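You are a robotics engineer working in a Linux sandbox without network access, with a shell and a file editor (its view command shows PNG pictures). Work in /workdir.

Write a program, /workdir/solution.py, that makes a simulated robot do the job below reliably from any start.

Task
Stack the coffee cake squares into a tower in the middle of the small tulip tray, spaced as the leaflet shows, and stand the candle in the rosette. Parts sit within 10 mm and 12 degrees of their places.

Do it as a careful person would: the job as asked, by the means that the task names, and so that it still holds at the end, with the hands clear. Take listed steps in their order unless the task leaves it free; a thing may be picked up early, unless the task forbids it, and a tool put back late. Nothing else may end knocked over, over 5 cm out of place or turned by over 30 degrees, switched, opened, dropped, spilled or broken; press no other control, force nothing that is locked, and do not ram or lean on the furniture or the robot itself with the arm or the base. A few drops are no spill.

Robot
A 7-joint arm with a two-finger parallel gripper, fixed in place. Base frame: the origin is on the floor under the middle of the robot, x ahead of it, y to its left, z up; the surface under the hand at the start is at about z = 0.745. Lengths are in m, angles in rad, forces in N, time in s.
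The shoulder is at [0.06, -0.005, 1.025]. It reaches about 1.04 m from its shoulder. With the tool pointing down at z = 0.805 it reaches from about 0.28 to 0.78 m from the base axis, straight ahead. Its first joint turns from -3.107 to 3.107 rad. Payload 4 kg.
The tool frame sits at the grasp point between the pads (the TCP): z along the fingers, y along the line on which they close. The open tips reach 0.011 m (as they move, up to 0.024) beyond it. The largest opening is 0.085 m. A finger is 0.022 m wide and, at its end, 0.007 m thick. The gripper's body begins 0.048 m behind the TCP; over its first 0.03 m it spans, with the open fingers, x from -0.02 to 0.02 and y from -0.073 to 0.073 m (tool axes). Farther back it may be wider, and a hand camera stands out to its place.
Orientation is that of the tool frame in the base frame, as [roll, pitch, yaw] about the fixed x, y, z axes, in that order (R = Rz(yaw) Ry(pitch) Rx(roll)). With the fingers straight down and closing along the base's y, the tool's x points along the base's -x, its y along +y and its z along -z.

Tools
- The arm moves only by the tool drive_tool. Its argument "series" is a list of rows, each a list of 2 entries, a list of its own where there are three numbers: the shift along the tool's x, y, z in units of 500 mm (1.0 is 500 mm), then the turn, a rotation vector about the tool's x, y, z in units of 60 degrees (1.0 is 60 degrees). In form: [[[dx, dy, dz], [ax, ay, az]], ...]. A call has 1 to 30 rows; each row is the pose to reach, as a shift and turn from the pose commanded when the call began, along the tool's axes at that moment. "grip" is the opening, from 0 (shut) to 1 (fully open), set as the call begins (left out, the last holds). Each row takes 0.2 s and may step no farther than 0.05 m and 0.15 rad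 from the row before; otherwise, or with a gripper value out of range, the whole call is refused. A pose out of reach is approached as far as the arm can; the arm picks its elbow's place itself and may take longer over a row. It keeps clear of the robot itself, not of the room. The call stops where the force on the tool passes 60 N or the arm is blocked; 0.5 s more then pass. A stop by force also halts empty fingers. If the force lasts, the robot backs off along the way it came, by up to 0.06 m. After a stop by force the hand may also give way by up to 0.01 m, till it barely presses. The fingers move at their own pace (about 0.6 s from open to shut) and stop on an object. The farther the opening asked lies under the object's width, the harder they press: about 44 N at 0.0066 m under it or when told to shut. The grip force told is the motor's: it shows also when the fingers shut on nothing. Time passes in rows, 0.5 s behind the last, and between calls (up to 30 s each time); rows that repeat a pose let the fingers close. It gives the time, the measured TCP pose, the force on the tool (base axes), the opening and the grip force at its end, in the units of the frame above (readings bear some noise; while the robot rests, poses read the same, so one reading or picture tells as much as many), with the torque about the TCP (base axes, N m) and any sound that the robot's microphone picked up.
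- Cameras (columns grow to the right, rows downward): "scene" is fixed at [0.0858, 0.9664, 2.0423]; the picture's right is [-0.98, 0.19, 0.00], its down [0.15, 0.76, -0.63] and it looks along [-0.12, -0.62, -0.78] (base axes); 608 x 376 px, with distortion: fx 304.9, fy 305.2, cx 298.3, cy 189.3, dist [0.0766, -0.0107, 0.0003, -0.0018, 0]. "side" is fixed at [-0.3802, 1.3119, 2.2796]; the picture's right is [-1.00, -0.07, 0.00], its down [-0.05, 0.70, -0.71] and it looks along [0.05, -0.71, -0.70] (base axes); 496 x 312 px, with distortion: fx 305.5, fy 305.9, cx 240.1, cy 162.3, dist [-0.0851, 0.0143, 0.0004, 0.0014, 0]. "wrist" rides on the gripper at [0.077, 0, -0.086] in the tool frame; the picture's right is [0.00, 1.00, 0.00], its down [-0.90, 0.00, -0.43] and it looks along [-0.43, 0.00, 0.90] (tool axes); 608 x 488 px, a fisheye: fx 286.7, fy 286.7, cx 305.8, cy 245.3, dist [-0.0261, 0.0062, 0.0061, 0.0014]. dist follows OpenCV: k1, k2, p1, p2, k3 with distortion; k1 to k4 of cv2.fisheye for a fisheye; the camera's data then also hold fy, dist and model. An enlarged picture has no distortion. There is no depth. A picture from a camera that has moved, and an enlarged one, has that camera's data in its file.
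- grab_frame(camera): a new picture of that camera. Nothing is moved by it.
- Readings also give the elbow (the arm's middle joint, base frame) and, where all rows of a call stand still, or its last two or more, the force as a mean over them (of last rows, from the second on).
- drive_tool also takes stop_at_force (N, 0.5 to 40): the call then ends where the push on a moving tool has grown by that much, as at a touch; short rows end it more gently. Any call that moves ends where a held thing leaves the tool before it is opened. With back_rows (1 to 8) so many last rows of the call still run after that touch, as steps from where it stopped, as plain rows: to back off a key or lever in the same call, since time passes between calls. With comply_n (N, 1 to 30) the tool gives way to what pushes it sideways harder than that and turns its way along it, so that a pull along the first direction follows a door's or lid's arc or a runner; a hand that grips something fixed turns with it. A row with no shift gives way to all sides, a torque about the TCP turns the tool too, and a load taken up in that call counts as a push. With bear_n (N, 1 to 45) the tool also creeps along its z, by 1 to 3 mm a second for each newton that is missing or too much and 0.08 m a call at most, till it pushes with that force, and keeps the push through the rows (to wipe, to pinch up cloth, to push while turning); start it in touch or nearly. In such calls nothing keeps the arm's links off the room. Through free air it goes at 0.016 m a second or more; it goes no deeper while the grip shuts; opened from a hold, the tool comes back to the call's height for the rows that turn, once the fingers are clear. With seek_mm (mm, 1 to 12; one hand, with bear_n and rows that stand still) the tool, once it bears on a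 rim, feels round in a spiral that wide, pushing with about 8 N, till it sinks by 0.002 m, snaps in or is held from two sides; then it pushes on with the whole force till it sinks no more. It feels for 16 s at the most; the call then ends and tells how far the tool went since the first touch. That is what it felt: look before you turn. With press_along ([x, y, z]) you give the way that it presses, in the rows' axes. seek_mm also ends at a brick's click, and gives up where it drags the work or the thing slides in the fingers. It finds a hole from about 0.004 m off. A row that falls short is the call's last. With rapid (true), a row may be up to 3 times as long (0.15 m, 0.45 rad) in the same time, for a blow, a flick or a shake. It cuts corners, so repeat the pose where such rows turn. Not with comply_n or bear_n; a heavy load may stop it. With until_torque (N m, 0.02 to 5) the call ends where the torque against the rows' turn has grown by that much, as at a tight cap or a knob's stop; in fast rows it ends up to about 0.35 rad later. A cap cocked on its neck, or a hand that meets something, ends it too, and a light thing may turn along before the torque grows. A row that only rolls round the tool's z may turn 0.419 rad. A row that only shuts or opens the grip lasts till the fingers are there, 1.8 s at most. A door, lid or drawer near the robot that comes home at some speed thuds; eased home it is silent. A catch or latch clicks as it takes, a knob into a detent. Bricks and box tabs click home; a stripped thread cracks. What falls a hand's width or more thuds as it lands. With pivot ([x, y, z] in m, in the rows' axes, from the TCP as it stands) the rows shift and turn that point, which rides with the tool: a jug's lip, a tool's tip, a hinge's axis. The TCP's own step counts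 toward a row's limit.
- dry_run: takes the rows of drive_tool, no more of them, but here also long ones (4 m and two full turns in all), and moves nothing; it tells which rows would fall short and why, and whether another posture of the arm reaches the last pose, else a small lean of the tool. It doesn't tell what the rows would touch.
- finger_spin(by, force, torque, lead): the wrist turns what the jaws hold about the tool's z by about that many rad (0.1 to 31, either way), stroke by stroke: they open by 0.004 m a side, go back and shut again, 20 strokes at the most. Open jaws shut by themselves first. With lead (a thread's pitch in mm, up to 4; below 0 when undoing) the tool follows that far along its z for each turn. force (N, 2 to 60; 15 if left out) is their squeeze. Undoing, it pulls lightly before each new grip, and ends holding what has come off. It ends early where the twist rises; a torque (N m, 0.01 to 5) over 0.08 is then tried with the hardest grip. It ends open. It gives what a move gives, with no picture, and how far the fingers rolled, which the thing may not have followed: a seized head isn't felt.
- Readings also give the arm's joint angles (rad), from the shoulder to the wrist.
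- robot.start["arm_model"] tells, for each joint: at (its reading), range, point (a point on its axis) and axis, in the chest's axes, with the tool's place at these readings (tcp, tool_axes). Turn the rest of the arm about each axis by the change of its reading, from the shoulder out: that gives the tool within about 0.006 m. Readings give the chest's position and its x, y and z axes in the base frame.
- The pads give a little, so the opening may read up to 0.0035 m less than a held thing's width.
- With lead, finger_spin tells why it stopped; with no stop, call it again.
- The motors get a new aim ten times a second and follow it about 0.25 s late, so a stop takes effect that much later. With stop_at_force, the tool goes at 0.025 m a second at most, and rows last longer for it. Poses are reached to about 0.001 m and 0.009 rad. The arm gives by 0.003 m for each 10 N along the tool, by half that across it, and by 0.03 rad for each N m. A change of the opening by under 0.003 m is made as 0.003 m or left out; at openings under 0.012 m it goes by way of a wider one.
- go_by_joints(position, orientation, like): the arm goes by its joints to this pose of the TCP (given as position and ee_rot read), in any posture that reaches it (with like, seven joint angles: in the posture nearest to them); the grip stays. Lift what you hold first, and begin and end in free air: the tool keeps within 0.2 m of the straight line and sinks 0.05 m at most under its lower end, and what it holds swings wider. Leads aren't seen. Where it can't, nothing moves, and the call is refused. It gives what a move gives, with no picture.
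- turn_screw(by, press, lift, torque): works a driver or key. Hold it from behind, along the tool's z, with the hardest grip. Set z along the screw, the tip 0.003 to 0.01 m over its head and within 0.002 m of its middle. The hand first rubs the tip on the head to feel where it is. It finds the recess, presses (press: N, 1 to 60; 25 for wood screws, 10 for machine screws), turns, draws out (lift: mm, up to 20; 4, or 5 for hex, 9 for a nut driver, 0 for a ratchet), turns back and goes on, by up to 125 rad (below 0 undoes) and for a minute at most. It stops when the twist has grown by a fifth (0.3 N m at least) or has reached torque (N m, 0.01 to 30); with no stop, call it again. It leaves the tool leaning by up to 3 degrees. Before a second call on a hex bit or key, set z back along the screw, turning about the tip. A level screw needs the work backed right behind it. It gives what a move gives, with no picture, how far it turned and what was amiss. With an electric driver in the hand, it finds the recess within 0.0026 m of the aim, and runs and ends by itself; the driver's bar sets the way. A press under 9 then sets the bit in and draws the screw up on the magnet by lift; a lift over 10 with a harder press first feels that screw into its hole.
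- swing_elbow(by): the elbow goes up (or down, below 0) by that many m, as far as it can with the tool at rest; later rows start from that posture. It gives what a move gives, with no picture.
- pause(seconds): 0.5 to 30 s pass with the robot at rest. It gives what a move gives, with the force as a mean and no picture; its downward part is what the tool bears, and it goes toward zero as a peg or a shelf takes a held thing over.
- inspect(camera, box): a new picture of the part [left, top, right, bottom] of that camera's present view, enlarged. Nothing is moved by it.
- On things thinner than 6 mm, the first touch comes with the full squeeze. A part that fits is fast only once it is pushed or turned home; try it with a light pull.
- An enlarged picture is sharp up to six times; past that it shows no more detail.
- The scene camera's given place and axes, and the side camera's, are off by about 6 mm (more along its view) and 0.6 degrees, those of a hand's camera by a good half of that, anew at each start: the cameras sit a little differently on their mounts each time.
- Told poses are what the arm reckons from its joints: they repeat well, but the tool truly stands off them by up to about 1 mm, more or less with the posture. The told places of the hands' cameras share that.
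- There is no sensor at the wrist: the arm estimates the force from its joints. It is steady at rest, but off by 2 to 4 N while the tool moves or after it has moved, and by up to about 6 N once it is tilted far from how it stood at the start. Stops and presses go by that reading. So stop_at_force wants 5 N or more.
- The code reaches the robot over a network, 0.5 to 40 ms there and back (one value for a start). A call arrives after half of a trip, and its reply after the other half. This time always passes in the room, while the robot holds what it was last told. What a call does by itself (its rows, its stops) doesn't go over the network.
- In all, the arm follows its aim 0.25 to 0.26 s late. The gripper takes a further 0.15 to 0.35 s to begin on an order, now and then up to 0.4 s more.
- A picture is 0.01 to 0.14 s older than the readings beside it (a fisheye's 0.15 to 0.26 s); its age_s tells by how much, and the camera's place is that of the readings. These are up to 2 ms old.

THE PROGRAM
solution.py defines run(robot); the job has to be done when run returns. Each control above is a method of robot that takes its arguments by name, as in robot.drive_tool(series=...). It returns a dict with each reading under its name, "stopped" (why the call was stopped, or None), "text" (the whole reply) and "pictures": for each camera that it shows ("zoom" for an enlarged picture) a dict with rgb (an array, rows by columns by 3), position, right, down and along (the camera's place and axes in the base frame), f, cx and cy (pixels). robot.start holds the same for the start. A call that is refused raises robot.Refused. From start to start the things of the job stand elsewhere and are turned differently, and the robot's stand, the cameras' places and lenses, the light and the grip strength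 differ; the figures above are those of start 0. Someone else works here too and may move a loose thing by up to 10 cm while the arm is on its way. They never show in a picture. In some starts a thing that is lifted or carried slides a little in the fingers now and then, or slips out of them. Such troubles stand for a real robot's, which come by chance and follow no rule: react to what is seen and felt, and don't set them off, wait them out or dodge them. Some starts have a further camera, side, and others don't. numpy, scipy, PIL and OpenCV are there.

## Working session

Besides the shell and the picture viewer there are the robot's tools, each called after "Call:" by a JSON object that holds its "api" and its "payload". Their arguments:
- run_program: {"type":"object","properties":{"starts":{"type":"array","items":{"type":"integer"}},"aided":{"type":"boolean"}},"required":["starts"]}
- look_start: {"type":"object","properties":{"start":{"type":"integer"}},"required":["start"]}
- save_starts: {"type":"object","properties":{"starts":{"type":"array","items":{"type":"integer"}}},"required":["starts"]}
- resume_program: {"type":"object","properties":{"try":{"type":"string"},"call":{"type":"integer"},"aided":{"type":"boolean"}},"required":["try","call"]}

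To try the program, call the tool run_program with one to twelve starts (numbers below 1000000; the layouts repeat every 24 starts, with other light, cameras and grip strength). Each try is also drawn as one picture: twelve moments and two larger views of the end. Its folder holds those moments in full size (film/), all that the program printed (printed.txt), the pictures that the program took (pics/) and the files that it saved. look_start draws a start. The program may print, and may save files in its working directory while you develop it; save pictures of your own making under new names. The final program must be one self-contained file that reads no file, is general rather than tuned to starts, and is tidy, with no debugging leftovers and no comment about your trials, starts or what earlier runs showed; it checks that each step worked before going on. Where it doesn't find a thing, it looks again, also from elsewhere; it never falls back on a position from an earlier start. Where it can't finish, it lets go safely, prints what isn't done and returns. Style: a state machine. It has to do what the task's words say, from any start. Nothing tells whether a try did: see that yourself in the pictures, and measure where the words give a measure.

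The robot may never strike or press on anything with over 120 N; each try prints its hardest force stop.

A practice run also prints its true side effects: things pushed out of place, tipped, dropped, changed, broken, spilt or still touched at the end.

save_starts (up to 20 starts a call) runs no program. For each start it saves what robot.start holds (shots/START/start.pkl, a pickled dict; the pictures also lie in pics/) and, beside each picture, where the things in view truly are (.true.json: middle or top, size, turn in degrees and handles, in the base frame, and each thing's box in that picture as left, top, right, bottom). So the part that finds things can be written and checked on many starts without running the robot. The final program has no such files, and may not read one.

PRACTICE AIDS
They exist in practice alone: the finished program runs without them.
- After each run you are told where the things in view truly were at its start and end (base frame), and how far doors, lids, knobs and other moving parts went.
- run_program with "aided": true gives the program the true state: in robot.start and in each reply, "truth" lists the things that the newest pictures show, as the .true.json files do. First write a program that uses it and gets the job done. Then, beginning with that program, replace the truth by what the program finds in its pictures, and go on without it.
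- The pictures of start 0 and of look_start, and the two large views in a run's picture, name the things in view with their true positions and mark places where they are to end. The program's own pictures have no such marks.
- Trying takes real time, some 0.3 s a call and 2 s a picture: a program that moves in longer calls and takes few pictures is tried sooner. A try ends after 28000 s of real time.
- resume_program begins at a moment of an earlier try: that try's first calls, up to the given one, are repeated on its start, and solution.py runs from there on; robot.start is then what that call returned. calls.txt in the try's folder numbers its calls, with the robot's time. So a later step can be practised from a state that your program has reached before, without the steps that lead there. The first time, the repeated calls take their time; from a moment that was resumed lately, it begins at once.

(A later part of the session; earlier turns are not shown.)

```bash
cd /workdir && cat src/a_things.py && cat src/c_planning.py
```

```text
"""Builds the cake tower of the leaflet on the tulip tray and stands the candle in its rosette.

Everything is found with the wrist camera by fitting shape models to its pictures. The job runs as
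a state machine (class Job) that plans each move anew from what was last seen.
"""
from collections import Counter
from dataclasses import dataclass, replace
from functools import lru_cache
from itertools import product

import cv2
import numpy as np
from scipy.ndimage import maximum_filter
from scipy.spatial.transform import Rotation

UP = np.array([0.0, 0.0, 1.0])
TABLE_HEIGHT = 0.745
WORK_AREA = np.array([[0.28, -0.62], [0.84, 0.62]])
BACK_LIMIT, BACK_SLOPE = 0.778, 0.5     # the hand stays before this leaning plane, clear of the leaflet

CAKE_HALF = np.array([0.024, 0.024, 0.018])
ROSETTE_HALF = np.array([0.013, 0.013, 0.007])
KINDS = ("chocolate", "white", "coffee", "rosette")

# Heights along the candle from the point where it is gripped, and its radii.
SPIKE_TIP, COLLAR_FOOT, COLLAR_TOP, SHOULDER, WAX_TOP, WICK_TOP = -0.053, -0.035, -0.0315, 0.0235, 0.0275, 0.034
SPIKE_RADIUS, WAX_RADIUS, COLLAR_RADIUS, HOLDER_RADIUS = 0.002, 0.005, 0.007, 0.014
CANDLE_SEAT = 0.07      # from the rosette square's centre up to that point of the seated candle

TRAY_HALF = np.array([0.1665, 0.113])
TRAY_FLOOR, TRAY_SIDE, TRAY_END, TRAY_RAMP = 0.004, 0.0138, 0.033, 0.127

# The leaflet's places in building order: kind, offsets in pitches along the tray's axes, layer.
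PITCH = 0.064
PLACES = ([("chocolate", 0, 0, 0)]
          + [("chocolate", i, j, 0) for i, j in product((1, -1), repeat=2)]
          + [("white", i, j, 0) for i, j in ((1, 0), (-1, 0), (0, 1), (0, -1))]
          + [("coffee", i, j, 1) for i, j in product((0.5, -0.5), repeat=2)]
          + [("rosette", 0, 0, 2), ("candle", 0, 0, 3)])
NEEDED = Counter(kind for kind, *_ in PLACES)


# ---------------------------------------------------------------- shapes

def unit(vector):
    return vector / (np.linalg.norm(vector, axis=-1, keepdims=True) + 1e-15)


def wrap(angle, period=2 * np.pi):
    return (angle + period / 2) % period - period / 2


def ramp(value, zero, one):
    return np.clip((value - zero) / (one - zero), 0, 1)


def band(value, rise, full, fall, zero):
    return ramp(value, rise, full) * ramp(value, zero, fall)


def turn(vector):
    return Rotation.from_rotvec(vector).as_matrix()


@dataclass(frozen=True, eq=False)
class Frame:
    """A place and three axes (the columns of `axes`)."""
    centre: np.ndarray
    axes: np.ndarray

    def out(self, points):
        return np.asarray(points) @ self.axes.T + self.centre

    def local(self, points):
        return (np.asarray(points) - self.centre) @ self.axes

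    def shifted(self, shift):
        return replace(self, centre=self.centre + shift)

    def nudged(self, step, axes=np.eye(3)):
        """Shifted by step[:3] and turned about its centre by step[3:6], both along `axes`."""
        return replace(self, centre=self.centre + axes @ step[:3], axes=turn(axes @ step[3:6]) @ self.axes)

    def carried(self, before, after):
        """Where it ends if it rides with a frame that goes from `before` to `after`."""
        return replace(self, centre=after.out(before.local(self.centre)),
                       axes=after.axes @ before.axes.T @ self.axes)

    @property
    def yaw(self):
        return np.arctan2(self.axes[1, 0], self.axes[0, 0])

    @property
    def tilt(self):
        return np.arccos(np.clip(self.axes[2, 2], -1, 1))


@dataclass(frozen=True, eq=False)
class Box(Frame):
    half: np.ndarray

    @property
    def boxes(self):
        return [self]

    @property
    def height(self):
        """From its centre to its highest or lowest corner."""
        return np.abs(self.axes[2]) @ self.half

    def entry(self, origin, rays):
        """How far along each ray the box begins; infinite where the ray misses it."""
        start, along = self.local(origin), rays @ self.axes + 1e-9
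        low, high = (-self.half - start) / along, (self.half - start) / along
        near, far = np.minimum(low, high).max(-1), np.maximum(low, high).min(-1)
        return np.where((near < far) & (far > 0), near, np.inf)

    def distance(self, points):
        """Signed distance of points from the box, negative inside."""
        beyond = np.abs(self.local(points)) - self.half
        return np.linalg.norm(np.maximum(beyond, 0), axis=-1) + np.minimum(beyond.max(-1), 0)

    def column(self):
        """The upright box that holds this one and all the space below it."""
        x, y, _ = self.axes[:, np.abs(self.axes[2]).argmin()]
        axes = turn(UP * np.arctan2(y, x))
        return Box(self.centre - UP, axes, np.abs(axes.T @ self.axes) @ self.half + UP)

    def skin(self, spacing):
        """Points all over its faces."""
        lines = [np.linspace(-h, h, int(np.ceil(2 * h / spacing)) + 1) for h in self.half]
        grid = np.stack(np.meshgrid(*lines), -1).reshape(-1, 3)
        return self.out(grid[np.isclose(np.abs(grid), self.half).any(1)])


def cake_faces():
    """Normal and corners (anticlockwise from outside) of the icing, the foot and the four sides, and
    points on the strip of icing that tops each side. The corners are where the rounded edges appear to be."""
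    half, foot, icing, top = 0.0235, -0.0164, 0.0152, 0.0183
    square = half * np.array([[1, -1, 0], [1, 1, 0], [-1, 1, 0], [-1, -1, 0]])
    side = square[[0, 1, 1, 0]] + np.outer([foot, foot, icing, icing], UP)
    strip = np.linspace([half, -0.75 * half, (icing + top) / 2], [half, 0.75 * half, (icing + top) / 2], 8)
    quarters = [turn(UP * k * np.pi / 2) for k in range(4)]
    normals = [UP, -UP] + [quarter[:, 0] for quarter in quarters]
    corners = [square + UP * top, square[::-1] + UP * foot] + [side @ quarter.T for quarter in quarters]
    return np.array(normals), np.array(corners), np.array([strip @ quarter.T for quarter in quarters])


FACE_NORMALS, FACE_CORNERS, ICING_STRIPS = cake_faces()
FACE_MIDDLES = FACE_CORNERS.mean(1)
FACE_SAMPLES = FACE_MIDDLES[:, None] + 0.78 * (
    np.concatenate([FACE_CORNERS, (FACE_CORNERS + np.roll(FACE_CORNERS, 1, 1)) / 2], 1) - FACE_MIDDLES[:, None])
PATCHES, PATCH_NORMALS = np.vstack([FACE_SAMPLES, ICING_STRIPS]), np.vstack([FACE_NORMALS, FACE_NORMALS[2:]])
PATCH_ICED = np.array([True] + [False] * 5 + [True] * 4)
EDGE_WAYS = np.roll(FACE_CORNERS, -1, 1) - FACE_CORNERS
EDGE_POINTS = FACE_CORNERS[:, :, None] + EDGE_WAYS[:, :, None] * np.linspace(0.12, 0.88, 8)[:, None]
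EDGE_NEIGHBOURS = (np.cross(EDGE_WAYS, FACE_NORMALS[:, None]) @ FACE_NORMALS.T).argmax(-1)


@dataclass(frozen=True, eq=False)
class Cake(Frame):
    """A cake square; its z axis leaves through the icing. `scale` is its shape under a grip."""
    kind: str
    scale: tuple = (1, 1, 1)

    def pinched(self, way, opening):
        dent = max(0, 1 - opening / (2 * CAKE_HALF[0]))
        return replace(self, scale=tuple(1 - dent * np.abs(way @ self.axes)))

    @property
    def body(self):
        return Box(self.centre, self.axes, CAKE_HALF)

    @property
    def boxes(self):
        rosette = Box(self.out(UP * (CAKE_HALF[2] + ROSETTE_HALF[2])), self.axes, ROSETTE_HALF)
        return [self.body, rosette] if self.kind == "rosette" else [self.body]

    def outline(self, eye):
        """Edge points, their directions, whether `eye` sees them, and the sign of the step outward."""
        facing = (unit(self.local(eye) - FACE_MIDDLES) * FACE_NORMALS).sum(1)
        shown = (facing[:, None] > 0.03) & (facing[EDGE_NEIGHBOURS] < 0.03)
        shown[2:, 2] = (facing[2:] > 0.1) & (self.kind != "chocolate")
        sign = np.ones((6, 4))
        sign[0] = self.kind == "chocolate"
        count = EDGE_POINTS.shape[2]
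        return (self.out(EDGE_POINTS.reshape(-1, 3) * self.scale),
                np.repeat(EDGE_WAYS.reshape(-1, 3) @ self.axes.T, count, 0),
                np.repeat(shown, count), np.repeat(sign, count))


# The candle's round edges: height, radius, and the (outward, upward) normals of the two faces that meet there.
CANDLE_RINGS = np.array([[COLLAR_FOOT, COLLAR_RADIUS, 0, -1, 1, 0],
                         [COLLAR_TOP, COLLAR_RADIUS, 1, 0, 0, 1],
                         [COLLAR_TOP, WAX_RADIUS, 0, 1, 1, 0],
                         [SHOULDER, WAX_RADIUS, 1, 0, 0.8, 0.6],
                         [WAX_TOP, SPIKE_RADIUS, 0.8, 0.6, 0, 1]])
CANDLE_FLANKS = np.array([(height, WAX_RADIUS) for height in np.linspace(COLLAR_TOP + 0.004, SHOULDER - 0.002, 12)]
                         + [(height, SPIKE_RADIUS) for height in SPIKE_TIP + np.array([0.004, 0.007, 0.01])])


def spokes(angles):
    return np.stack([np.cos(angles), np.sin(angles), np.zeros_like(angles)], -1)


@dataclass(frozen=True, eq=False)
class Candle(Frame):
    """The candle; its z axis leaves through the wick."""
    kind = "candle"

    def pinched(self, way, opening):
        return self

    def part(self, low, high, radius):
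        return Box(self.out(UP * (low + high) / 2), self.axes, np.array([radius, radius, (high - low) / 2]))

    @property
    def body(self):
        return self.part(COLLAR_FOOT, WICK_TOP, WAX_RADIUS)

    @property
    def holder(self):
        return self.part(SPIKE_TIP, COLLAR_FOOT - 0.002, HOLDER_RADIUS)

    @property
    def boxes(self):
        return [self.body]

    def outline(self, eye):
        eye = self.local(eye)
        off_axis = np.hypot(*eye[:2]) + 1e-9
        heights, radii = np.tile(CANDLE_FLANKS, (2, 1)).T
        grazing = np.repeat([1, -1], len(CANDLE_FLANKS)) * np.arccos(np.minimum(radii / off_axis, 1))
        flanks = spokes(np.arctan2(eye[1], eye[0]) + grazing) * radii[:, None] + np.outer(heights, UP)
        outward = spokes(np.linspace(0, 2 * np.pi, 14, endpoint=False))
        height, radius, *normals = CANDLE_RINGS.T[..., None, None]
        rings = outward * radius + UP * height
        lower, upper = (((eye - rings) * (outward * across + UP * along)).sum(-1) > 0
                        for across, along in (normals[:2], normals[2:]))
        shown = lower != upper
        shown[1] &= outward @ eye > -0.6 * off_axis
        shown[2] = lower[2] & upper[2]
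        points = np.vstack([flanks, rings.reshape(-1, 3)])
        ways = np.vstack([np.tile(UP, (len(flanks), 1)), np.tile(np.cross(UP, outward), (len(rings), 1))])
        return (self.out(points), ways @ self.axes.T,
                np.r_[np.full(len(flanks), off_axis > 3 * WAX_RADIUS), shown.ravel()], np.zeros(len(points)))


def name_of(thing):
    return thing.kind if thing.kind == "candle" else f"{thing.kind} square"


def tray_rim():
    """Points round the rim, anticlockwise from above, and the rim's direction at each."""
    def half_rim(lead):
        x = np.linspace(0.16, -0.16, 41) - lead
        y = np.linspace(0.105, -0.105, 27) - lead
        height = np.interp(np.abs(x), [TRAY_RAMP, TRAY_HALF[0]], [TRAY_SIDE, TRAY_END - 0.001])
        points = np.vstack([np.c_[x, np.full_like(x, TRAY_HALF[1]), height],
                            np.c_[np.full_like(y, -TRAY_HALF[0]), y, np.full_like(y, TRAY_END)]])
        return np.vstack([points, points * [-1, -1, 1]])
    return half_rim(0), unit(half_rim(0.001) - half_rim(0))


RIM_POINTS, RIM_WAYS = tray_rim()


class Tray(Frame):
    """The tray; its centre lies on the table and its x axis runs lengthwise."""

    def holds(self, thing):
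        return (np.abs(self.local(thing.centre)[:2]) < TRAY_HALF).all()

    @property
    def boxes(self):
        """The rim: low sides, and ends that rise in steps."""
        spans = [(0, TRAY_HALF[0], TRAY_HALF[1] - 0.014, TRAY_HALF[1], TRAY_SIDE),
                 (TRAY_RAMP - 0.004, TRAY_HALF[0], 0, TRAY_HALF[1], TRAY_SIDE),
                 (TRAY_RAMP + 0.008, TRAY_HALF[0], 0, TRAY_HALF[1], (TRAY_SIDE + TRAY_END) / 2),
                 (TRAY_RAMP + 0.022, TRAY_HALF[0], 0, TRAY_HALF[1], TRAY_END)]
        return [Box(self.out(np.array([i * (x0 + x1), j * (y0 + y1), top]) / 2), self.axes,
                    np.array([x1 - x0, y1 - y0, top]) / 2)
                for x0, x1, y0, y1, top in spans for i, j in product((1, -1), repeat=2)]

    def outline(self, eye):
        return (self.out(RIM_POINTS), RIM_WAYS @ self.axes.T, np.ones(len(RIM_POINTS), bool),
                -np.ones(len(RIM_POINTS)))


def finger_reach(opening):
    """How far the finger tips stand beyond the TCP."""
    return 0.0235 - 2.6 * (opening - 0.015) ** 2


def hand_boxes(tool, opening):
    """Pads, their backs, the knuckles, the gripper's body and the camera."""
    tip, y = finger_reach(opening), opening / 2
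    finger = [(-0.011, 0.011, y, y + 0.007, tip - 0.038, tip),
              (-0.0075, 0.0075, y + 0.007, y + 0.0135, tip - 0.043, tip - 0.006),
              (-0.0195, 0.0195, 0.8 * y + 0.004, y + 0.013, tip - 0.064, tip - 0.042),
              (-0.014, 0.014, y + 0.013, y + 0.032, tip - 0.068, tip - 0.046)]
    spans = finger + [(x0, x1, -y1, -y0, z0, z1) for x0, x1, y0, y1, z0, z1 in finger] + [
        (-0.02, 0.02, -0.073, 0.073, -0.1, -0.048),
        (-0.058, 0.04, -0.045, 0.045, -0.2, -0.085),
        (0.06, 0.1, -0.02, 0.02, -0.12, -0.075)]
    spans = np.reshape(spans, (-1, 3, 2))
    return [Box(tool.out(span.mean(1)), tool.axes, (span[:, 1] - span[:, 0]) / 2) for span in spans]



# ---------------------------------------------------------------- planning

DOWN = np.diag([1.0, -1.0, -1.0])
ORIGIN = Frame(np.zeros(3), np.eye(3))
SHOULDER_JOINT = np.array([0.06, 0.0, 1.025])
WRIST_JOINT = np.array([0.0, 0.0, -0.3095])
UPPER_ARM, FOREARM, FULL_STRETCH = 0.421, 0.314, 0.712
ROW_SHIFT, ROW_TURN = 0.036, 0.115
LEANS = np.array([0, 0.1, 0.2, 0.3, 0.42, 0.55, 0.7, 0.85, 1.05])
AMPLE_ROOM, LEAST_ROOM = 0.008, -0.005


@dataclass(frozen=True)
class Handling:
    """How a sort of thing is taken and set down."""
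    width: float
    openings: tuple     # on the way in, roomiest first
    grip: float
    release: float
    squeeze: tuple      # least and most finger force of a sound hold
    depth: float        # from the TCP to the thing's centre
    lean: float         # the tool's lean that shows it best
    slack: float        # how far beside its place it may be set to give the fingers room
    hover: float        # heights over the end pose at which the hand stops to look
    before_taking: float
    before_setting: float
    gap: float          # how far over its place it is let go


CAKE_HANDLING = Handling(width=0.048, openings=(0.062, 0.054), grip=0.0444, release=0.052, squeeze=(0.75, 6),
                         depth=0.02, lean=0.0, slack=0.002,
                         hover=0.06, before_taking=0.026, before_setting=0.008, gap=0.0005)
CANDLE_HANDLING = Handling(width=0.01, openings=(0.034, 0.022), grip=0.008, release=0.024, squeeze=(1.5, 60),
                           depth=0.012, lean=-0.4, slack=0.0,
                           hover=0.07, before_taking=0.05, before_setting=0.021, gap=0.003)


def handling(thing):
    return CANDLE_HANDLING if thing.kind == "candle" else CAKE_HANDLING


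def tool_axes(yaw, roll, lean):
    """The tool points down, leaning away from the camera's side by `lean` and rolled about the level."""
    return Rotation.from_euler("ZXY", [yaw, roll, -lean]).as_matrix() @ DOWN


def attitude(tool):
    """Yaw, roll and lean; the yaw lies within half a turn of the arm's bearing."""
    x, y, z = tool.axes.T
    bearing = np.arctan2(*(tool.centre - SHOULDER_JOINT)[1::-1])
    return np.array([bearing + wrap(np.arctan2(y[0], -y[1]) - bearing), np.arcsin(np.clip(-y[2], -1, 1)),
                     np.arctan2(x[2], -z[2])])


def apart(one, other):
    """Distance and angle between two frames."""
    cosine = (np.trace(one.axes.T @ other.axes) - 1) / 2
    return np.linalg.norm(one.centre - other.centre), np.arccos(np.clip(cosine, -1, 1))


def raised(tool, height):
    """Backed upward in the plane of the pads."""
    closing = tool.axes[:, 1]
    return tool.shifted(height * unit(UP - closing[2] * closing))


def strain(tool):
    """How awkward the pose is for the arm with its elbow up; infinite where it is out of reach."""
    wrist = tool.out(WRIST_JOINT) - SHOULDER_JOINT
    stretch, bearing = np.linalg.norm(wrist), np.arctan2(wrist[1], wrist[0])
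    yaw, roll, lean = attitude(tool)
    if not 0.28 < stretch < FULL_STRETCH or abs(lean) > 1.35 or abs(roll) > 0.7:
        return np.inf
    slope = np.arcsin(wrist[2] / stretch) - np.arccos(
        (stretch ** 2 + FOREARM ** 2 - UPPER_ARM ** 2) / (2 * stretch * FOREARM))
    x, y, z = (np.cos(slope) * spokes(bearing) + np.sin(slope) * UP) @ tool.axes
    bend, twist = np.arccos(z), max(abs(np.arctan2(y, x)), abs(wrap(yaw - bearing)))
    if not 0.3 < bend < 1.9 or twist > 2.7:
        return np.inf
    return 0.03 * twist + 0.3 * lean ** 2 + 0.3 * abs(roll) + 5 * max(0, stretch - 0.68) + max(0, 0.5 - bend)


def within_reach(tool):
    """The pose, drawn toward the base as far as its height demands."""
    wrist = tool.out(WRIST_JOINT) - SHOULDER_JOINT
    excess = np.hypot(*wrist[:2]) - np.sqrt(max(FULL_STRETCH ** 2 - wrist[2] ** 2, 0.1))
    return tool.shifted(-max(excess, 0) * unit(wrist * [1, 1, 0]))


def between(start, end):
    """The poses after `start` on the straight way to `end`, each one row from the last."""
    first, last = attitude(start), attitude(end)
    rows = max(apart(start, end)[0] / ROW_SHIFT, np.abs(last - first).sum() / ROW_TURN, 1)
    return [Frame(start.centre + share * (end.centre - start.centre), tool_axes(*(first + share * (last - first))))
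            for share in np.linspace(0, 1, int(np.ceil(rows)) + 1)[1:]]


@lru_cache(maxsize=None)
def hand_skin(opening):
    """Points on the fingers, and on the bulkier parts up to the wrist, in the tool's frame."""
    boxes = hand_boxes(ORIGIN, opening)
    wrist = Box(-0.28 * UP, np.eye(3), np.array([0.05, 0.05, 0.08]))
    return (np.vstack([box.skin(0.007) for box in boxes[:-3]]),
            np.vstack([box.skin(0.018) for box in boxes[-3:] + [wrist]]))


class Obstacles:
    """The things that the hand must keep off, each with all the space below it."""

    def __init__(self, things):
        columns = [box.column() for thing in things for box in thing.boxes] or [Box(-UP, np.eye(3), 0 * UP)]
        self.centres, self.axes, self.halves = (np.array([getattr(column, name) for column in columns])
                                                for name in ("centre", "axes", "half"))

    def beyond(self, points, margin):
        """How far the points lie outside each column near them, along its axes."""
        radii = np.hypot(*self.halves.T[:2])[:, None] + 2 * margin
        corners = np.c_[self.centres[:, :2] - radii, self.centres[:, :2] + radii]
        tops = self.centres[:, 2] + self.halves[:, 2] + margin
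        low, high = points.min(0), points.max(0)
        near = (corners[:, :2] < high[:2]).all(1) & (corners[:, 2:] > low[:2]).all(1) & (tops > low[2])
        points = points[points[:, 2] < tops[near].max(initial=0)]
        return np.abs((points - self.centres[near, None]) @ self.axes[near]) - self.halves[near, None]

    def room(self, tool, shape):
        """The least distance of `shape` from the things and from the back, which lies behind what is gripped."""
        points = tool.out(shape)
        beyond = self.beyond(points, AMPLE_ROOM)
        distances = np.linalg.norm(np.maximum(beyond, 0), axis=-1) + np.minimum(beyond.max(-1), 0)
        back = max(BACK_LIMIT, tool.centre[0] + 0.02) + BACK_SLOPE * (points[:, 2] - TABLE_HEIGHT)
        return min(distances.min(initial=AMPLE_ROOM), (back - points[:, 0]).min())

    def lift(self, points, margin=0.016):
        """How far the points must rise to pass over everything."""
        beyond = self.beyond(points, margin)
        above = beyond[..., 2][(beyond[..., :2] < margin).all(-1)]
        return max(margin - above.min(initial=margin), TABLE_HEIGHT + 0.055 - points[:, 2].min())

    def route(self, start, end, shape):
        """Poses that take `shape` (points in the tool's frame) up, over everything and down to `end`."""
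        poses = [start] + between(start, end)
        for _ in range(2):
            needed = maximum_filter([pose.centre[2] + self.lift(pose.out(shape)) for pose in poses], 3)
            heights = np.minimum(np.maximum.accumulate(needed), np.maximum.accumulate(needed[::-1])[::-1])
            poses = [within_reach(pose.shifted(UP * (height - pose.centre[2])))
                     for pose, height in zip(poses, heights)]
        dwell = poses[:1] * 2 if poses[0].centre[2] > start.centre[2] + 0.01 else []
        return dwell + poses + [end]

    def fit_hand(self, tool, opening, slack):
        """The cost of having the hand there, and the best pose within `slack` along the closing line."""
        fingers, bulk = hand_skin(opening)
        headroom = tool.out(bulk)[:, 2].min() - TABLE_HEIGHT
        tries = []
        for shift in (0, slack, -slack) if slack > 0 else (0,):
            pose = tool.shifted(shift * tool.axes[:, 1])
            room = min(self.room(pose, fingers), self.room(pose, bulk) - 0.004 * (headroom < 0.08))
            cost = 60 * (AMPLE_ROOM - room) + 500 * max(-room, 0) + 25 * abs(shift) + 10 * max(0.08 - headroom, 0)
            tries.append((cost if room > LEAST_ROOM and headroom > 0.018 else np.inf, pose))
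            if room > AMPLE_ROOM / 2:
                break
        return min(tries, key=lambda entry: entry[0])


def grasps(thing):
    """Tool poses whose pads lie flat on the thing and stay off the surface under it."""
    x, y, z = thing.axes.T
    if thing.kind != "candle":
        closings = [x, -x, y, -y]
    elif thing.tilt < 0.25:
        closings = spokes(np.radians(np.arange(0, 360, 30)))
    else:
        closings = np.outer([1, -1], unit(np.cross(z, UP)))
    manner = handling(thing)
    fingers, _ = hand_skin(manner.grip)
    floor = thing.centre[2] - min(thing.body.height, CAKE_HALF[2]) + 0.001
    for closing, lean in product(closings, np.r_[LEANS, -LEANS[1:]]):
        axes = tool_axes(np.arctan2(closing[0], -closing[1]), -np.arcsin(np.clip(closing[2], -1, 1)), lean)
        tool = Frame(thing.centre - manner.depth * axes[:, 2], axes)
        yield tool.shifted(UP * max(floor - tool.out(fingers)[:, 2].min(), 0))


def equivalents(goal):
    """The turns of an upright thing that look the same."""
    count = 12 if goal.kind == "candle" else 4
    return [replace(goal, axes=turn(UP * 2 * np.pi * k / count) @ goal.axes) for k in range(count)]


def ways_to_rest(cake, spot):
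    """Poses from which it comes to rest on the spot: upright, or on a side if it is upside down now."""
    tips = (0,) if cake.tilt < 0.9 else (0, 0.5) if cake.tilt < 2.3 else (np.pi / 2, np.pi / 2 + 0.25)
    attitudes = [turn(UP * yaw * np.pi / 4) @ turn([tip, 0, 0]) @ turn(UP * quarter * np.pi / 2)
                 for tip in tips for yaw in range(8) for quarter in range(4 if tip else 1)]
    return [replace(cake, centre=spot + UP * Box(UP, axes, CAKE_HALF).height, axes=axes) for axes in attitudes]


def facing_robot(thing, spot):
    """The fallen thing as it lies, but on the spot and with its top toward the robot, where it is easily righted."""
    x, y, _ = thing.axes[:, 2]
    return replace(thing, centre=spot + UP * thing.body.height, axes=turn(UP * np.arctan2(y, -x)) @ thing.axes)


def misfit(thing, goal):
    """How far it is from its place, as a share of what the task allows."""
    if thing.kind == "candle":
        offset, angle = thing.out(UP * COLLAR_FOOT) - goal.out(UP * COLLAR_FOOT), thing.tilt
    else:
        offset, angle = thing.centre - goal.centre, np.hypot(wrap(thing.yaw - goal.yaw, np.pi / 2), thing.tilt)
    return max(np.linalg.norm(offset * [1, 1, 0.6]) / 0.01, angle / np.radians(12))


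def in_the_way(thing, others):
    """Those of the others that would meet the thing on its way straight up."""
    skin = thing.body.shifted(0.006 * UP).skin(0.008)
    return [other for other in others if other is not thing
            and min(box.column().distance(skin).min() for box in other.boxes) < 0]


def lying_on(thing, others):
    return [other for other in in_the_way(thing, others) if other.centre[2] > thing.centre[2] + 0.008]


@dataclass
class Move:
    """Takes `thing` at the tool pose `grasp` and sets it down as `goal` at the tool pose `drop`."""
    thing: Frame
    grasp: Frame
    opening: float
    goal: Frame
    drop: Frame
    cost: float


class Planner:
    """Chooses grasps and drops that leave the hand room; poses that went wrong before cost more."""

    def __init__(self):
        self.failures = []

    def effort(self, tool, hover):
        cost = max(strain(tool), strain(raised(tool, hover)))
        if np.isfinite(cost):
            gaps = (apart(tool, failure) for failure in self.failures)
            cost += 0.7 * sum(distance < 0.02 and angle < 0.25 for distance, angle in gaps)
        return cost

    def drop(self, held, goals, obstacles, tool):
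        """The best goal and tool pose for a thing that sits in the hand as `held`, or None."""
        manner, options = handling(held), []
        for goal in goals:
            drop = ORIGIN.carried(held, goal)
            cost = self.effort(drop, manner.hover) + 0.3 * apart(drop, tool)[1]
            if np.isfinite(cost):
                crowding, drop = obstacles.fit_hand(drop, manner.release, manner.slack)
                options.append((cost + crowding, held.carried(ORIGIN, drop), drop))
        cost, goal, drop = min(options, key=lambda option: option[0], default=(np.inf, None, None))
        return (goal, drop) if np.isfinite(cost) else None

    def move(self, tasks, scene):
        """The best move among `tasks`, pairs of a thing and its possible goals, or None."""
        options = []
        for thing, goals in tasks:
            manner, obstacles = handling(thing), Obstacles([other for other in scene if other is not thing])
            for grasp in grasps(thing):
                cost = self.effort(grasp, manner.hover) + 0.4 * abs(attitude(grasp)[2] - manner.lean)
                for goal in goals if np.isfinite(cost) else ():
                    drop = grasp.carried(thing, goal)
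                    options.append((cost + self.effort(drop, manner.hover), thing, grasp, goal, drop, obstacles))
        moves, takings = [], {}
        for cost, thing, grasp, goal, drop, obstacles in sorted(options, key=lambda option: option[0]):
            if cost >= min((move.cost for move in moves), default=np.inf):
                break
            manner = handling(thing)
            if grasp not in takings:
                takings[grasp] = self.taking(grasp, manner, obstacles)
            crowding, pose, opening = takings[grasp]
            if np.isfinite(crowding):
                crowding += obstacles.fit_hand(drop, manner.release, manner.slack)[0]
            if np.isfinite(crowding):
                moves.append(Move(thing, pose, opening, goal, drop, cost + crowding))
        return min(moves, key=lambda move: move.cost, default=None)

    @staticmethod
    def taking(grasp, manner, obstacles):
        """Cost, tool pose and opening of the roomiest way to come in at this grasp."""
        ways = []
        for k, opening in enumerate(manner.openings):
            cost, pose = obstacles.fit_hand(grasp, opening, (opening - manner.width) / 2 - 0.0035)
            ways.append((cost + 0.25 * k, pose, opening))
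        return min(ways, key=lambda way: way[0])
```

```bash
cd /workdir && cat src/e_job.py
```

```text
# ---------------------------------------------------------------- the job

OVERVIEW = Frame(np.array([0.55, 0.0, 1.08]), tool_axes(0, 0, 0.3))
WELL_PLACED, STILL_PLACED = 0.55, 0.85
MOST_STEPS, MOST_UPSETS, MOST_DETOURS = 500, 40, 30

# Spots that cover the work area, ahead of the robot and to the left of the tray.
TABLE_PARTS = [(0.64, -0.27), (0.64, 0.27), (0.64, 0), (0.42, 0), (0.42, -0.27), (0.42, 0.27),
               (0.64, 0.45), (0.64, -0.45)]


def stations_around(spot):
    """Tool poses from which the camera looks slantwise at the spot, from four sides."""
    way = (spot - SHOULDER_JOINT)[:2]
    bearing, stations = np.arctan2(way[1], way[0]), []
    for twist, height in ((2.3, 0.93), (0.8, 0.97), (-0.8, 0.93), (-2.3, 0.97)):
        radius = np.clip(np.linalg.norm(way), 0.33, 0.61)
        centre = SHOULDER_JOINT * [1, 1, 0] + radius * spokes(bearing) + 0.03 * spokes(bearing + twist) + UP * height
        stations.append(Frame(centre, tool_axes(bearing + twist, 0, 0.05)))
    return stations


def area_around(spot, radius=0.2):
    return np.clip(spot[:2] + [[-radius], [radius]], *WORK_AREA)


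def within(area, thing):
    return (area[0] <= thing.centre[:2]).all() and (thing.centre[:2] <= area[1]).all()


class Job:
    """The state machine. Each state does one step, checks it and returns the next state.

    start > find_tray > search > plan > approach > grip > carry > lower > release > check > plan ...
    A step that fails raises an Upset, which leads to search and from there to plan again."""

    def __init__(self, robot):
        self.arm = Arm(robot)
        self.planner = Planner()
        self.tray = None
        self.things = []            # cakes and candle as last seen, without the one in the hand
        self.home_spots = []        # where cakes stood at first: flat places to put one aside
        self.candle_home = None
        self.searches = []          # where to look next while something is missing
        self.layers_checked = 0
        self.tries = Counter()      # by place: how often it was filled
        self.detours = 0            # moves made only to clear the way
        self.stuck = None           # the thing that these moves are to free
        self.place = None           # index in PLACES of the place being filled; None when putting aside
        self.move = None
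        self.upsets = 0

    def run(self):
        state = self.start
        for _ in range(MOST_STEPS):
            try:
                state = state()
            except Upset as upset:
                state = self.recover(upset, state)
            if state is None:
                break
        self.wind_up()

    # ---- what is known

    @property
    def scene(self):
        return self.things + [part for part in (self.tray, self.candle_home and self.candle_home.holder) if part]

    @property
    def missing(self):
        return NEEDED - Counter(thing.kind for thing in self.things + [self.arm.held] if thing)

    def goal(self, place):
        kind, along, across, layer = PLACES[place]
        if kind == "candle":
            rosette = next((thing for thing in self.things if thing.kind == "rosette"), self.goal(place - 1))
            return Candle(rosette.out(UP * CANDLE_SEAT), np.eye(3))
        centre = [along * PITCH, across * PITCH, TRAY_FLOOR + (2 * layer + 1) * CAKE_HALF[2]]
        return Cake(self.tray.out(centre), self.tray.axes, kind)

    def progress(self, strict=True):
        """The places that are still open, the next one first, and the things that fill none."""
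        open_places, spare = [], list(self.things)
        for place in range(len(PLACES)):
            goal = self.goal(place)
            thing = min((thing for thing in spare if thing.kind == goal.kind),
                        key=lambda thing: misfit(thing, goal), default=None)
            easy_to_redo = (strict and thing and thing.kind != "candle" and self.tries[place] < 3
                            and not lying_on(thing, self.things))
            if thing and misfit(thing, goal) < (WELL_PLACED if easy_to_redo else STILL_PLACED):
                spare.remove(thing)
            else:
                open_places.append(place)
        return open_places, spare

    # ---- moving and looking

    def travel(self, tool):
        self.arm.follow(Obstacles(self.scene).route(self.arm.tool, tool, self.arm.shape))

    def look_from(self, stations):
        """A picture from each station, beginning with the end of the list that is nearer in yaw."""
        views = []
        first, last = (abs(attitude(tool)[0] - attitude(self.arm.tool)[0]) for tool in (stations[0], stations[-1]))
        for tool in stations if first < last else stations[::-1]:
            lift = Obstacles(self.scene).lift(tool.out(self.arm.shape), 0.03)
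            self.travel(within_reach(tool.shifted(UP * max(lift, 0))))
            views.append(self.arm.look())
            if self.arm.held:
                self.arm.check_cargo(views[-1], self.things)
                views[-1].hide(self.arm.cargo.boxes)
        return views

    def update_tray(self, views):
        """Follows the tray, and what stands on it, to where the pictures show it."""
        sights = sights_of(views, self.things)
        fit = fit_tray(self.tray, sights)
        if fit.support < 0.75:
            fit = max(fit, search_tray(sights_of(views), self.tray.centre[2]), key=lambda fit: fit.support)
        if fit.support < 0.6:
            raise Upset("the tray is not to be seen clearly", self.tray.centre)
        self.things = [thing.carried(self.tray, fit.thing) if self.tray.holds(thing) else thing
                       for thing in self.things]
        self.tray = fit.thing

    def update_things(self, views, area, thorough):
        """Measures the known things in the area anew, forgets those that are gone and finds the missing."""
        for thing in sorted(self.things, key=lambda thing: -thing.centre[2]):
            if within(area, thing):
                others = [other for other in self.things if other is not thing]
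                sighting = sight_resting(thing, sights_of(views, others))
                hidden = sighting.points < 40
                if sighting.sure and not hidden and overlap(sighting.thing, others) < 0.008:
                    others.append(sighting.thing)
                elif hidden or lying_on(thing, others):
                    others.append(thing)
                self.things = others
        self.things += find_cakes(views, area, self.tray.centre[2], self.things, self.missing, thorough)
        if self.missing["candle"]:
            self.things += find_candle(views, area, self.tray.centre[2], self.things)
        self.note_homes()

    def note_homes(self):
        for thing in self.things:
            if thing.tilt > 0.2 or self.tray.holds(thing):
                continue
            spot = thing.out(UP * (SPIKE_TIP if thing.kind == "candle" else -CAKE_HALF[2]))
            if spot[2] > TABLE_HEIGHT + 0.022:
                continue
            if thing.kind == "candle":
                self.candle_home = Candle(spot - UP * SPIKE_TIP, np.eye(3))
            elif all(np.linalg.norm(spot - old) > 0.02 for old in self.home_spots):
                self.home_spots.append(spot)

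    def check_tray(self, view):
        sights = sights_of([view], self.things + ([self.arm.cargo] if self.arm.held else []))
        fit = fit_tray(self.tray, sights, spread=(0.003, 0.003, 0.015), reaches=(0.006, 0.003, 0.002))
        shift, _ = apart(self.arm.tool.carried(self.tray, fit.thing), self.arm.tool)
        if fit.points >= 20 and (fit.support < 0.6 or shift > 0.0045):
            raise Upset("the tray has moved", self.tray.centre)

    def find_again(self, thing, view):
        """Measures a thing that should be right under the hand, and keeps the result."""
        others = [other for other in self.things if other is not thing]
        hiding = others + ([self.arm.cargo] if self.arm.held else [])
        sighting = sight_near(thing, sights_of([view], hiding), AT_REST)
        if not sighting.sure:
            raise Upset(f"the {name_of(thing)} is not where it was expected", thing.centre)
        self.things = others + [sighting.thing]
        self.note_homes()
        return sighting.thing

    # ---- choosing the next move

    def free_spots(self, thing):
        """The roomiest flat spots, on the boards or the tray, that the next place does not need."""
        others = [other for other in self.scene if other is not thing]
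        wanted = [self.goal(place) for place in self.progress()[0][:1]]
        floor = [self.goal(place).centre - UP * CAKE_HALF[2] for place, entry in enumerate(PLACES) if entry[3] == 0]
        spots = [spot for spot in self.home_spots if not self.tray.holds(Frame(spot, np.eye(3)))] + floor
        columns = [box.column() for other in others + wanted for box in other.boxes]
        rooms = [min(column.distance(spot + UP * CAKE_HALF[2]) for column in columns) for spot in spots]
        return [spots[k] for k in np.argsort(rooms)[::-1][:5] if rooms[k] > 0.036]

    def aside(self, thing):
        """Poses in which the thing can be put down out of the way."""
        if thing.kind == "candle":
            return equivalents(self.candle_home) if self.candle_home else []
        return [pose for spot in self.free_spots(thing) for pose in ways_to_rest(thing, spot)]

    def move_aside(self, things, scene):
        """The best move that puts one of the things aside: righted if that can be done, else as it lies."""
        return (self.planner.move([(thing, self.aside(thing)) for thing in things], scene)
                or self.planner.move([(thing, [facing_robot(thing, spot) for spot in self.free_spots(thing)])
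                                      for thing in things if thing.tilt > 0.9], scene))

    def hindrances(self, thing):
        """What lies on the thing, or else the neighbours that keep the hand from it."""
        def frees(other):
            gone = [other] + lying_on(other, self.things)
            return self.move_aside([thing], [part for part in self.scene if part not in gone])

        near = [other for other in self.things if other is not thing and apart(thing, other)[0] < 0.1]
        return lying_on(thing, self.things) or list(filter(frees, near)) or near

    def make_way(self, things):
        """A move that puts aside one of the things or, failing that, what hinders one."""
        for _ in range(5):
            move = self.move_aside([thing for thing in things if not lying_on(thing, self.things)], self.scene)
            if move or not things:
                return move
            things = self.hindrances(things[0])
        return None

    def choose_move(self, place, spare):
        """Fills the place if it can, else clears the way for that. What has strayed onto the tray goes first."""
        goal = self.goal(place)
        stuck = [thing for thing in self.things if self.stuck and apart(thing, self.stuck)[0] < 0.015]
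        intruders = [thing for thing in in_the_way(goal, self.things)
                     if thing.kind != "rosette" or goal.kind != "candle"]
        strays = [thing for thing in spare if self.tray.holds(thing) and (thing.tilt > 0.3 or thing.kind == goal.kind)]
        candidates = [thing for thing in intruders or strays or spare if thing.kind == goal.kind]
        free = [] if stuck or len(intruders) > 1 else [one for one in candidates if not lying_on(one, self.things)]
        self.place, self.stuck = place, None
        self.move = self.planner.move([(thing, equivalents(goal)) for thing in free], self.scene)
        crowd = [thing for thing in spare if apart(thing, goal)[0] < 0.08]
        awkward = stuck or intruders or strays or crowd or candidates
        if awkward and not self.move:
            self.place, self.stuck, self.move = None, awkward[0], self.make_way(awkward)
            self.detours += 1

    def aim(self):
        """Works out the tool pose that sets the cargo down, from how it sits in the hand now."""
        held, obstacles = self.arm.held, Obstacles(self.scene)
        goals = [self.move.goal] if self.place is None else equivalents(self.goal(self.place))
        choice = self.planner.drop(held, goals, obstacles, self.move.drop)
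        if not choice:
            self.place = None
            choice = self.planner.drop(held, self.aside(self.arm.cargo), obstacles, self.move.drop)
        if not choice:
            raise Upset(f"there is no way to set the {name_of(held)} down", self.move.goal.centre)
        self.move.goal, self.move.drop = choice

    # ---- states

    def start(self):
        self.arm.unfold(OVERVIEW)
        return self.find_tray

    def find_tray(self):
        """Finds the tray, and with it how the camera sits on its mount and tints its pictures."""
        for aside in (0, 0, 0.25, -0.25, 0):
            rough = search_tray(sights_of(self.look_from([OVERVIEW.shifted(np.array([0, aside, 0]))])), TABLE_HEIGHT)
            if rough.support < 0.2:
                continue
            views = self.look_from(stations_around(rough.thing.centre))
            fit = calibrate(rough.thing, views)
            if fit.support > 0.85:
                self.tray, self.arm.mount, self.arm.white = fit.thing, fit.step[4:], colour_cast(fit.thing, views)
                self.searches = [(part, thorough) for thorough in (False, True) for part in self.parts_of_table()]
                return self.search
        return None

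    def parts_of_table(self):
        return [np.array([x, self.tray.centre[1] + y, TABLE_HEIGHT]) for x, y in TABLE_PARTS]

    def plan_searches(self, spot):
        parts = sorted(self.parts_of_table(), key=lambda part: np.linalg.norm(part - spot))
        self.searches = [(part, True) for part in [spot] + parts]

    def search(self):
        spot, thorough = self.searches[0]
        views, area = self.look_from(stations_around(spot)), area_around(spot)
        if within(area, self.tray):
            self.update_tray(views)
        self.update_things(views, area, thorough)
        self.searches.pop(0)
        return self.plan

    def plan(self):
        if self.missing and self.searches:
            return self.search
        open_places, spare = self.progress()
        if self.arm.held:
            if self.place not in open_places[:1] or in_the_way(self.goal(self.place), spare):
                self.place, self.move.goal = None, next(iter(self.aside(self.arm.cargo)), self.move.thing)
            return self.carry
        layer = PLACES[open_places[0]][3] if open_places else PLACES[-1][3] + 1
        if self.layers_checked < layer:
            self.layers_checked = layer
            self.plan_searches(self.tray.centre)
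            return self.search
        if not open_places or self.detours > MOST_DETOURS:
            return None
        self.choose_move(open_places[0], spare)
        return self.move and self.approach

    def approach(self):
        """Comes down on the thing in stages, and makes sure at each that it is still there."""
        move, manner = self.move, handling(self.move.thing)
        self.travel(raised(move.grasp, manner.hover))
        self.arm.set_opening(move.opening)
        for height in (manner.before_taking, 0, None):
            thing = self.find_again(move.thing, self.arm.look())
            distance, angle = apart(thing, move.thing)
            if distance + 0.03 * angle > 0.005:
                self.arm.follow([raised(move.grasp, manner.hover)])
                return self.plan
            move.thing, move.grasp = thing, move.grasp.carried(move.thing, thing)
            if height is not None:
                self.arm.follow([raised(move.grasp, height)], gently=True)
        return self.grip

    def grip(self):
        thing, manner = self.move.thing, handling(self.move.thing)
        if not self.arm.close(manner):
            self.arm.set_opening(self.move.opening)
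            raise Upset(f"the grip on the {name_of(thing)} is not sound", thing.centre)
        self.things.remove(thing)
        held = thing.carried(self.arm.tool, ORIGIN).pinched([0, 1, 0], self.arm.opening)
        self.arm.held = held.shifted(held.centre * [0, -1, 0])
        self.arm.follow([raised(self.arm.tool, height) for height in (0.005, 0.02, manner.hover)])
        return self.carry

    def carry(self):
        self.aim()
        self.travel(raised(self.move.drop, handling(self.arm.held).hover))
        return self.lower

    def lower(self):
        """Comes down in stages, and aims anew at each from the cargo and the place as they are now."""
        manner = handling(self.arm.held)
        for above, height in ((manner.hover, manner.before_setting), (manner.before_setting, manner.gap)):
            view = self.arm.look()
            self.arm.check_cargo(view, self.things)
            if self.place is not None:
                self.check_tray(view)
                if self.arm.held.kind == "candle":
                    self.find_again(next(thing for thing in self.things if thing.kind == "rosette"), view)
            self.aim()
            shift = raised(self.move.drop, above).centre - self.arm.tool.centre
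            if np.hypot(*shift[:2]) > 0.005 or apart(self.move.drop, self.arm.tool)[1] > 0.12:
                self.arm.follow([raised(self.arm.tool, manner.hover - above)])
                return self.carry
            self.arm.follow([raised(self.move.drop, level) for level in (above, height)], gently=True)
        return self.release

    def release(self):
        manner, cargo = handling(self.arm.held), self.arm.cargo
        self.arm.set_opening(manner.release)
        self.arm.held, self.move.thing = None, cargo.pinched(UP, FULL_OPENING)
        if self.place is not None:
            self.tries[self.place] += 1
            self.layers_checked = min(self.layers_checked, PLACES[self.place][3])
        self.arm.wait_for_fingers()
        self.arm.follow([raised(self.arm.tool, height) for height in (0.01, 0.03, manner.hover)])
        return self.check

    def check(self):
        """Looks at what was set down; what was let go tilted has toppled, and is looked for from all sides."""
        if self.move.thing.tilt > 0.25:
            self.plan_searches(self.move.thing.centre)
            return self.search
        view = self.arm.look()
        if self.place is not None:
            self.check_tray(view)
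        self.find_again(self.move.thing, view)
        return self.plan

    def recover(self, upset, state):
        """Notes what failed, and goes on by looking around where it happened."""
        print(f"{state.__name__}: {upset}")
        self.upsets += 1
        if self.upsets > MOST_UPSETS:
            return None
        if self.tray is None:
            return self.start
        if state in (self.approach, self.grip) and not self.arm.held:
            self.planner.failures.append(self.move.grasp)
        elif state in (self.carry, self.lower) and self.arm.held:
            self.planner.failures.append(self.move.drop)
        self.plan_searches(upset.spot)
        return self.search

    def wind_up(self):
        """Sets down what is still held, takes the hand clear and tells what isn't done."""
        try:
            if self.arm.held:
                self.travel(raised(self.move.grasp, handling(self.arm.held).hover))
                self.arm.follow([self.move.grasp], gently=True)
        except Upset as upset:
            print(f"putting back: {upset}")
        try:
            if self.arm.held:
                self.arm.set_opening(handling(self.arm.held).release)
                self.arm.held = None
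            self.travel(OVERVIEW.shifted(np.array([-0.1, 0, 0])))
        except Upset as upset:
            print(f"withdrawing: {upset}")
        undone = self.progress(strict=False)[0] if self.tray else range(len(PLACES))
        if undone:
            print("Not done: " + ", ".join(f"{PLACES[place][0]} in layer {PLACES[place][3] + 1}" for place in undone))
        else:
            print("Done: the tower stands and the candle is in the rosette.")


def run(robot):
    Job(robot).run()
```

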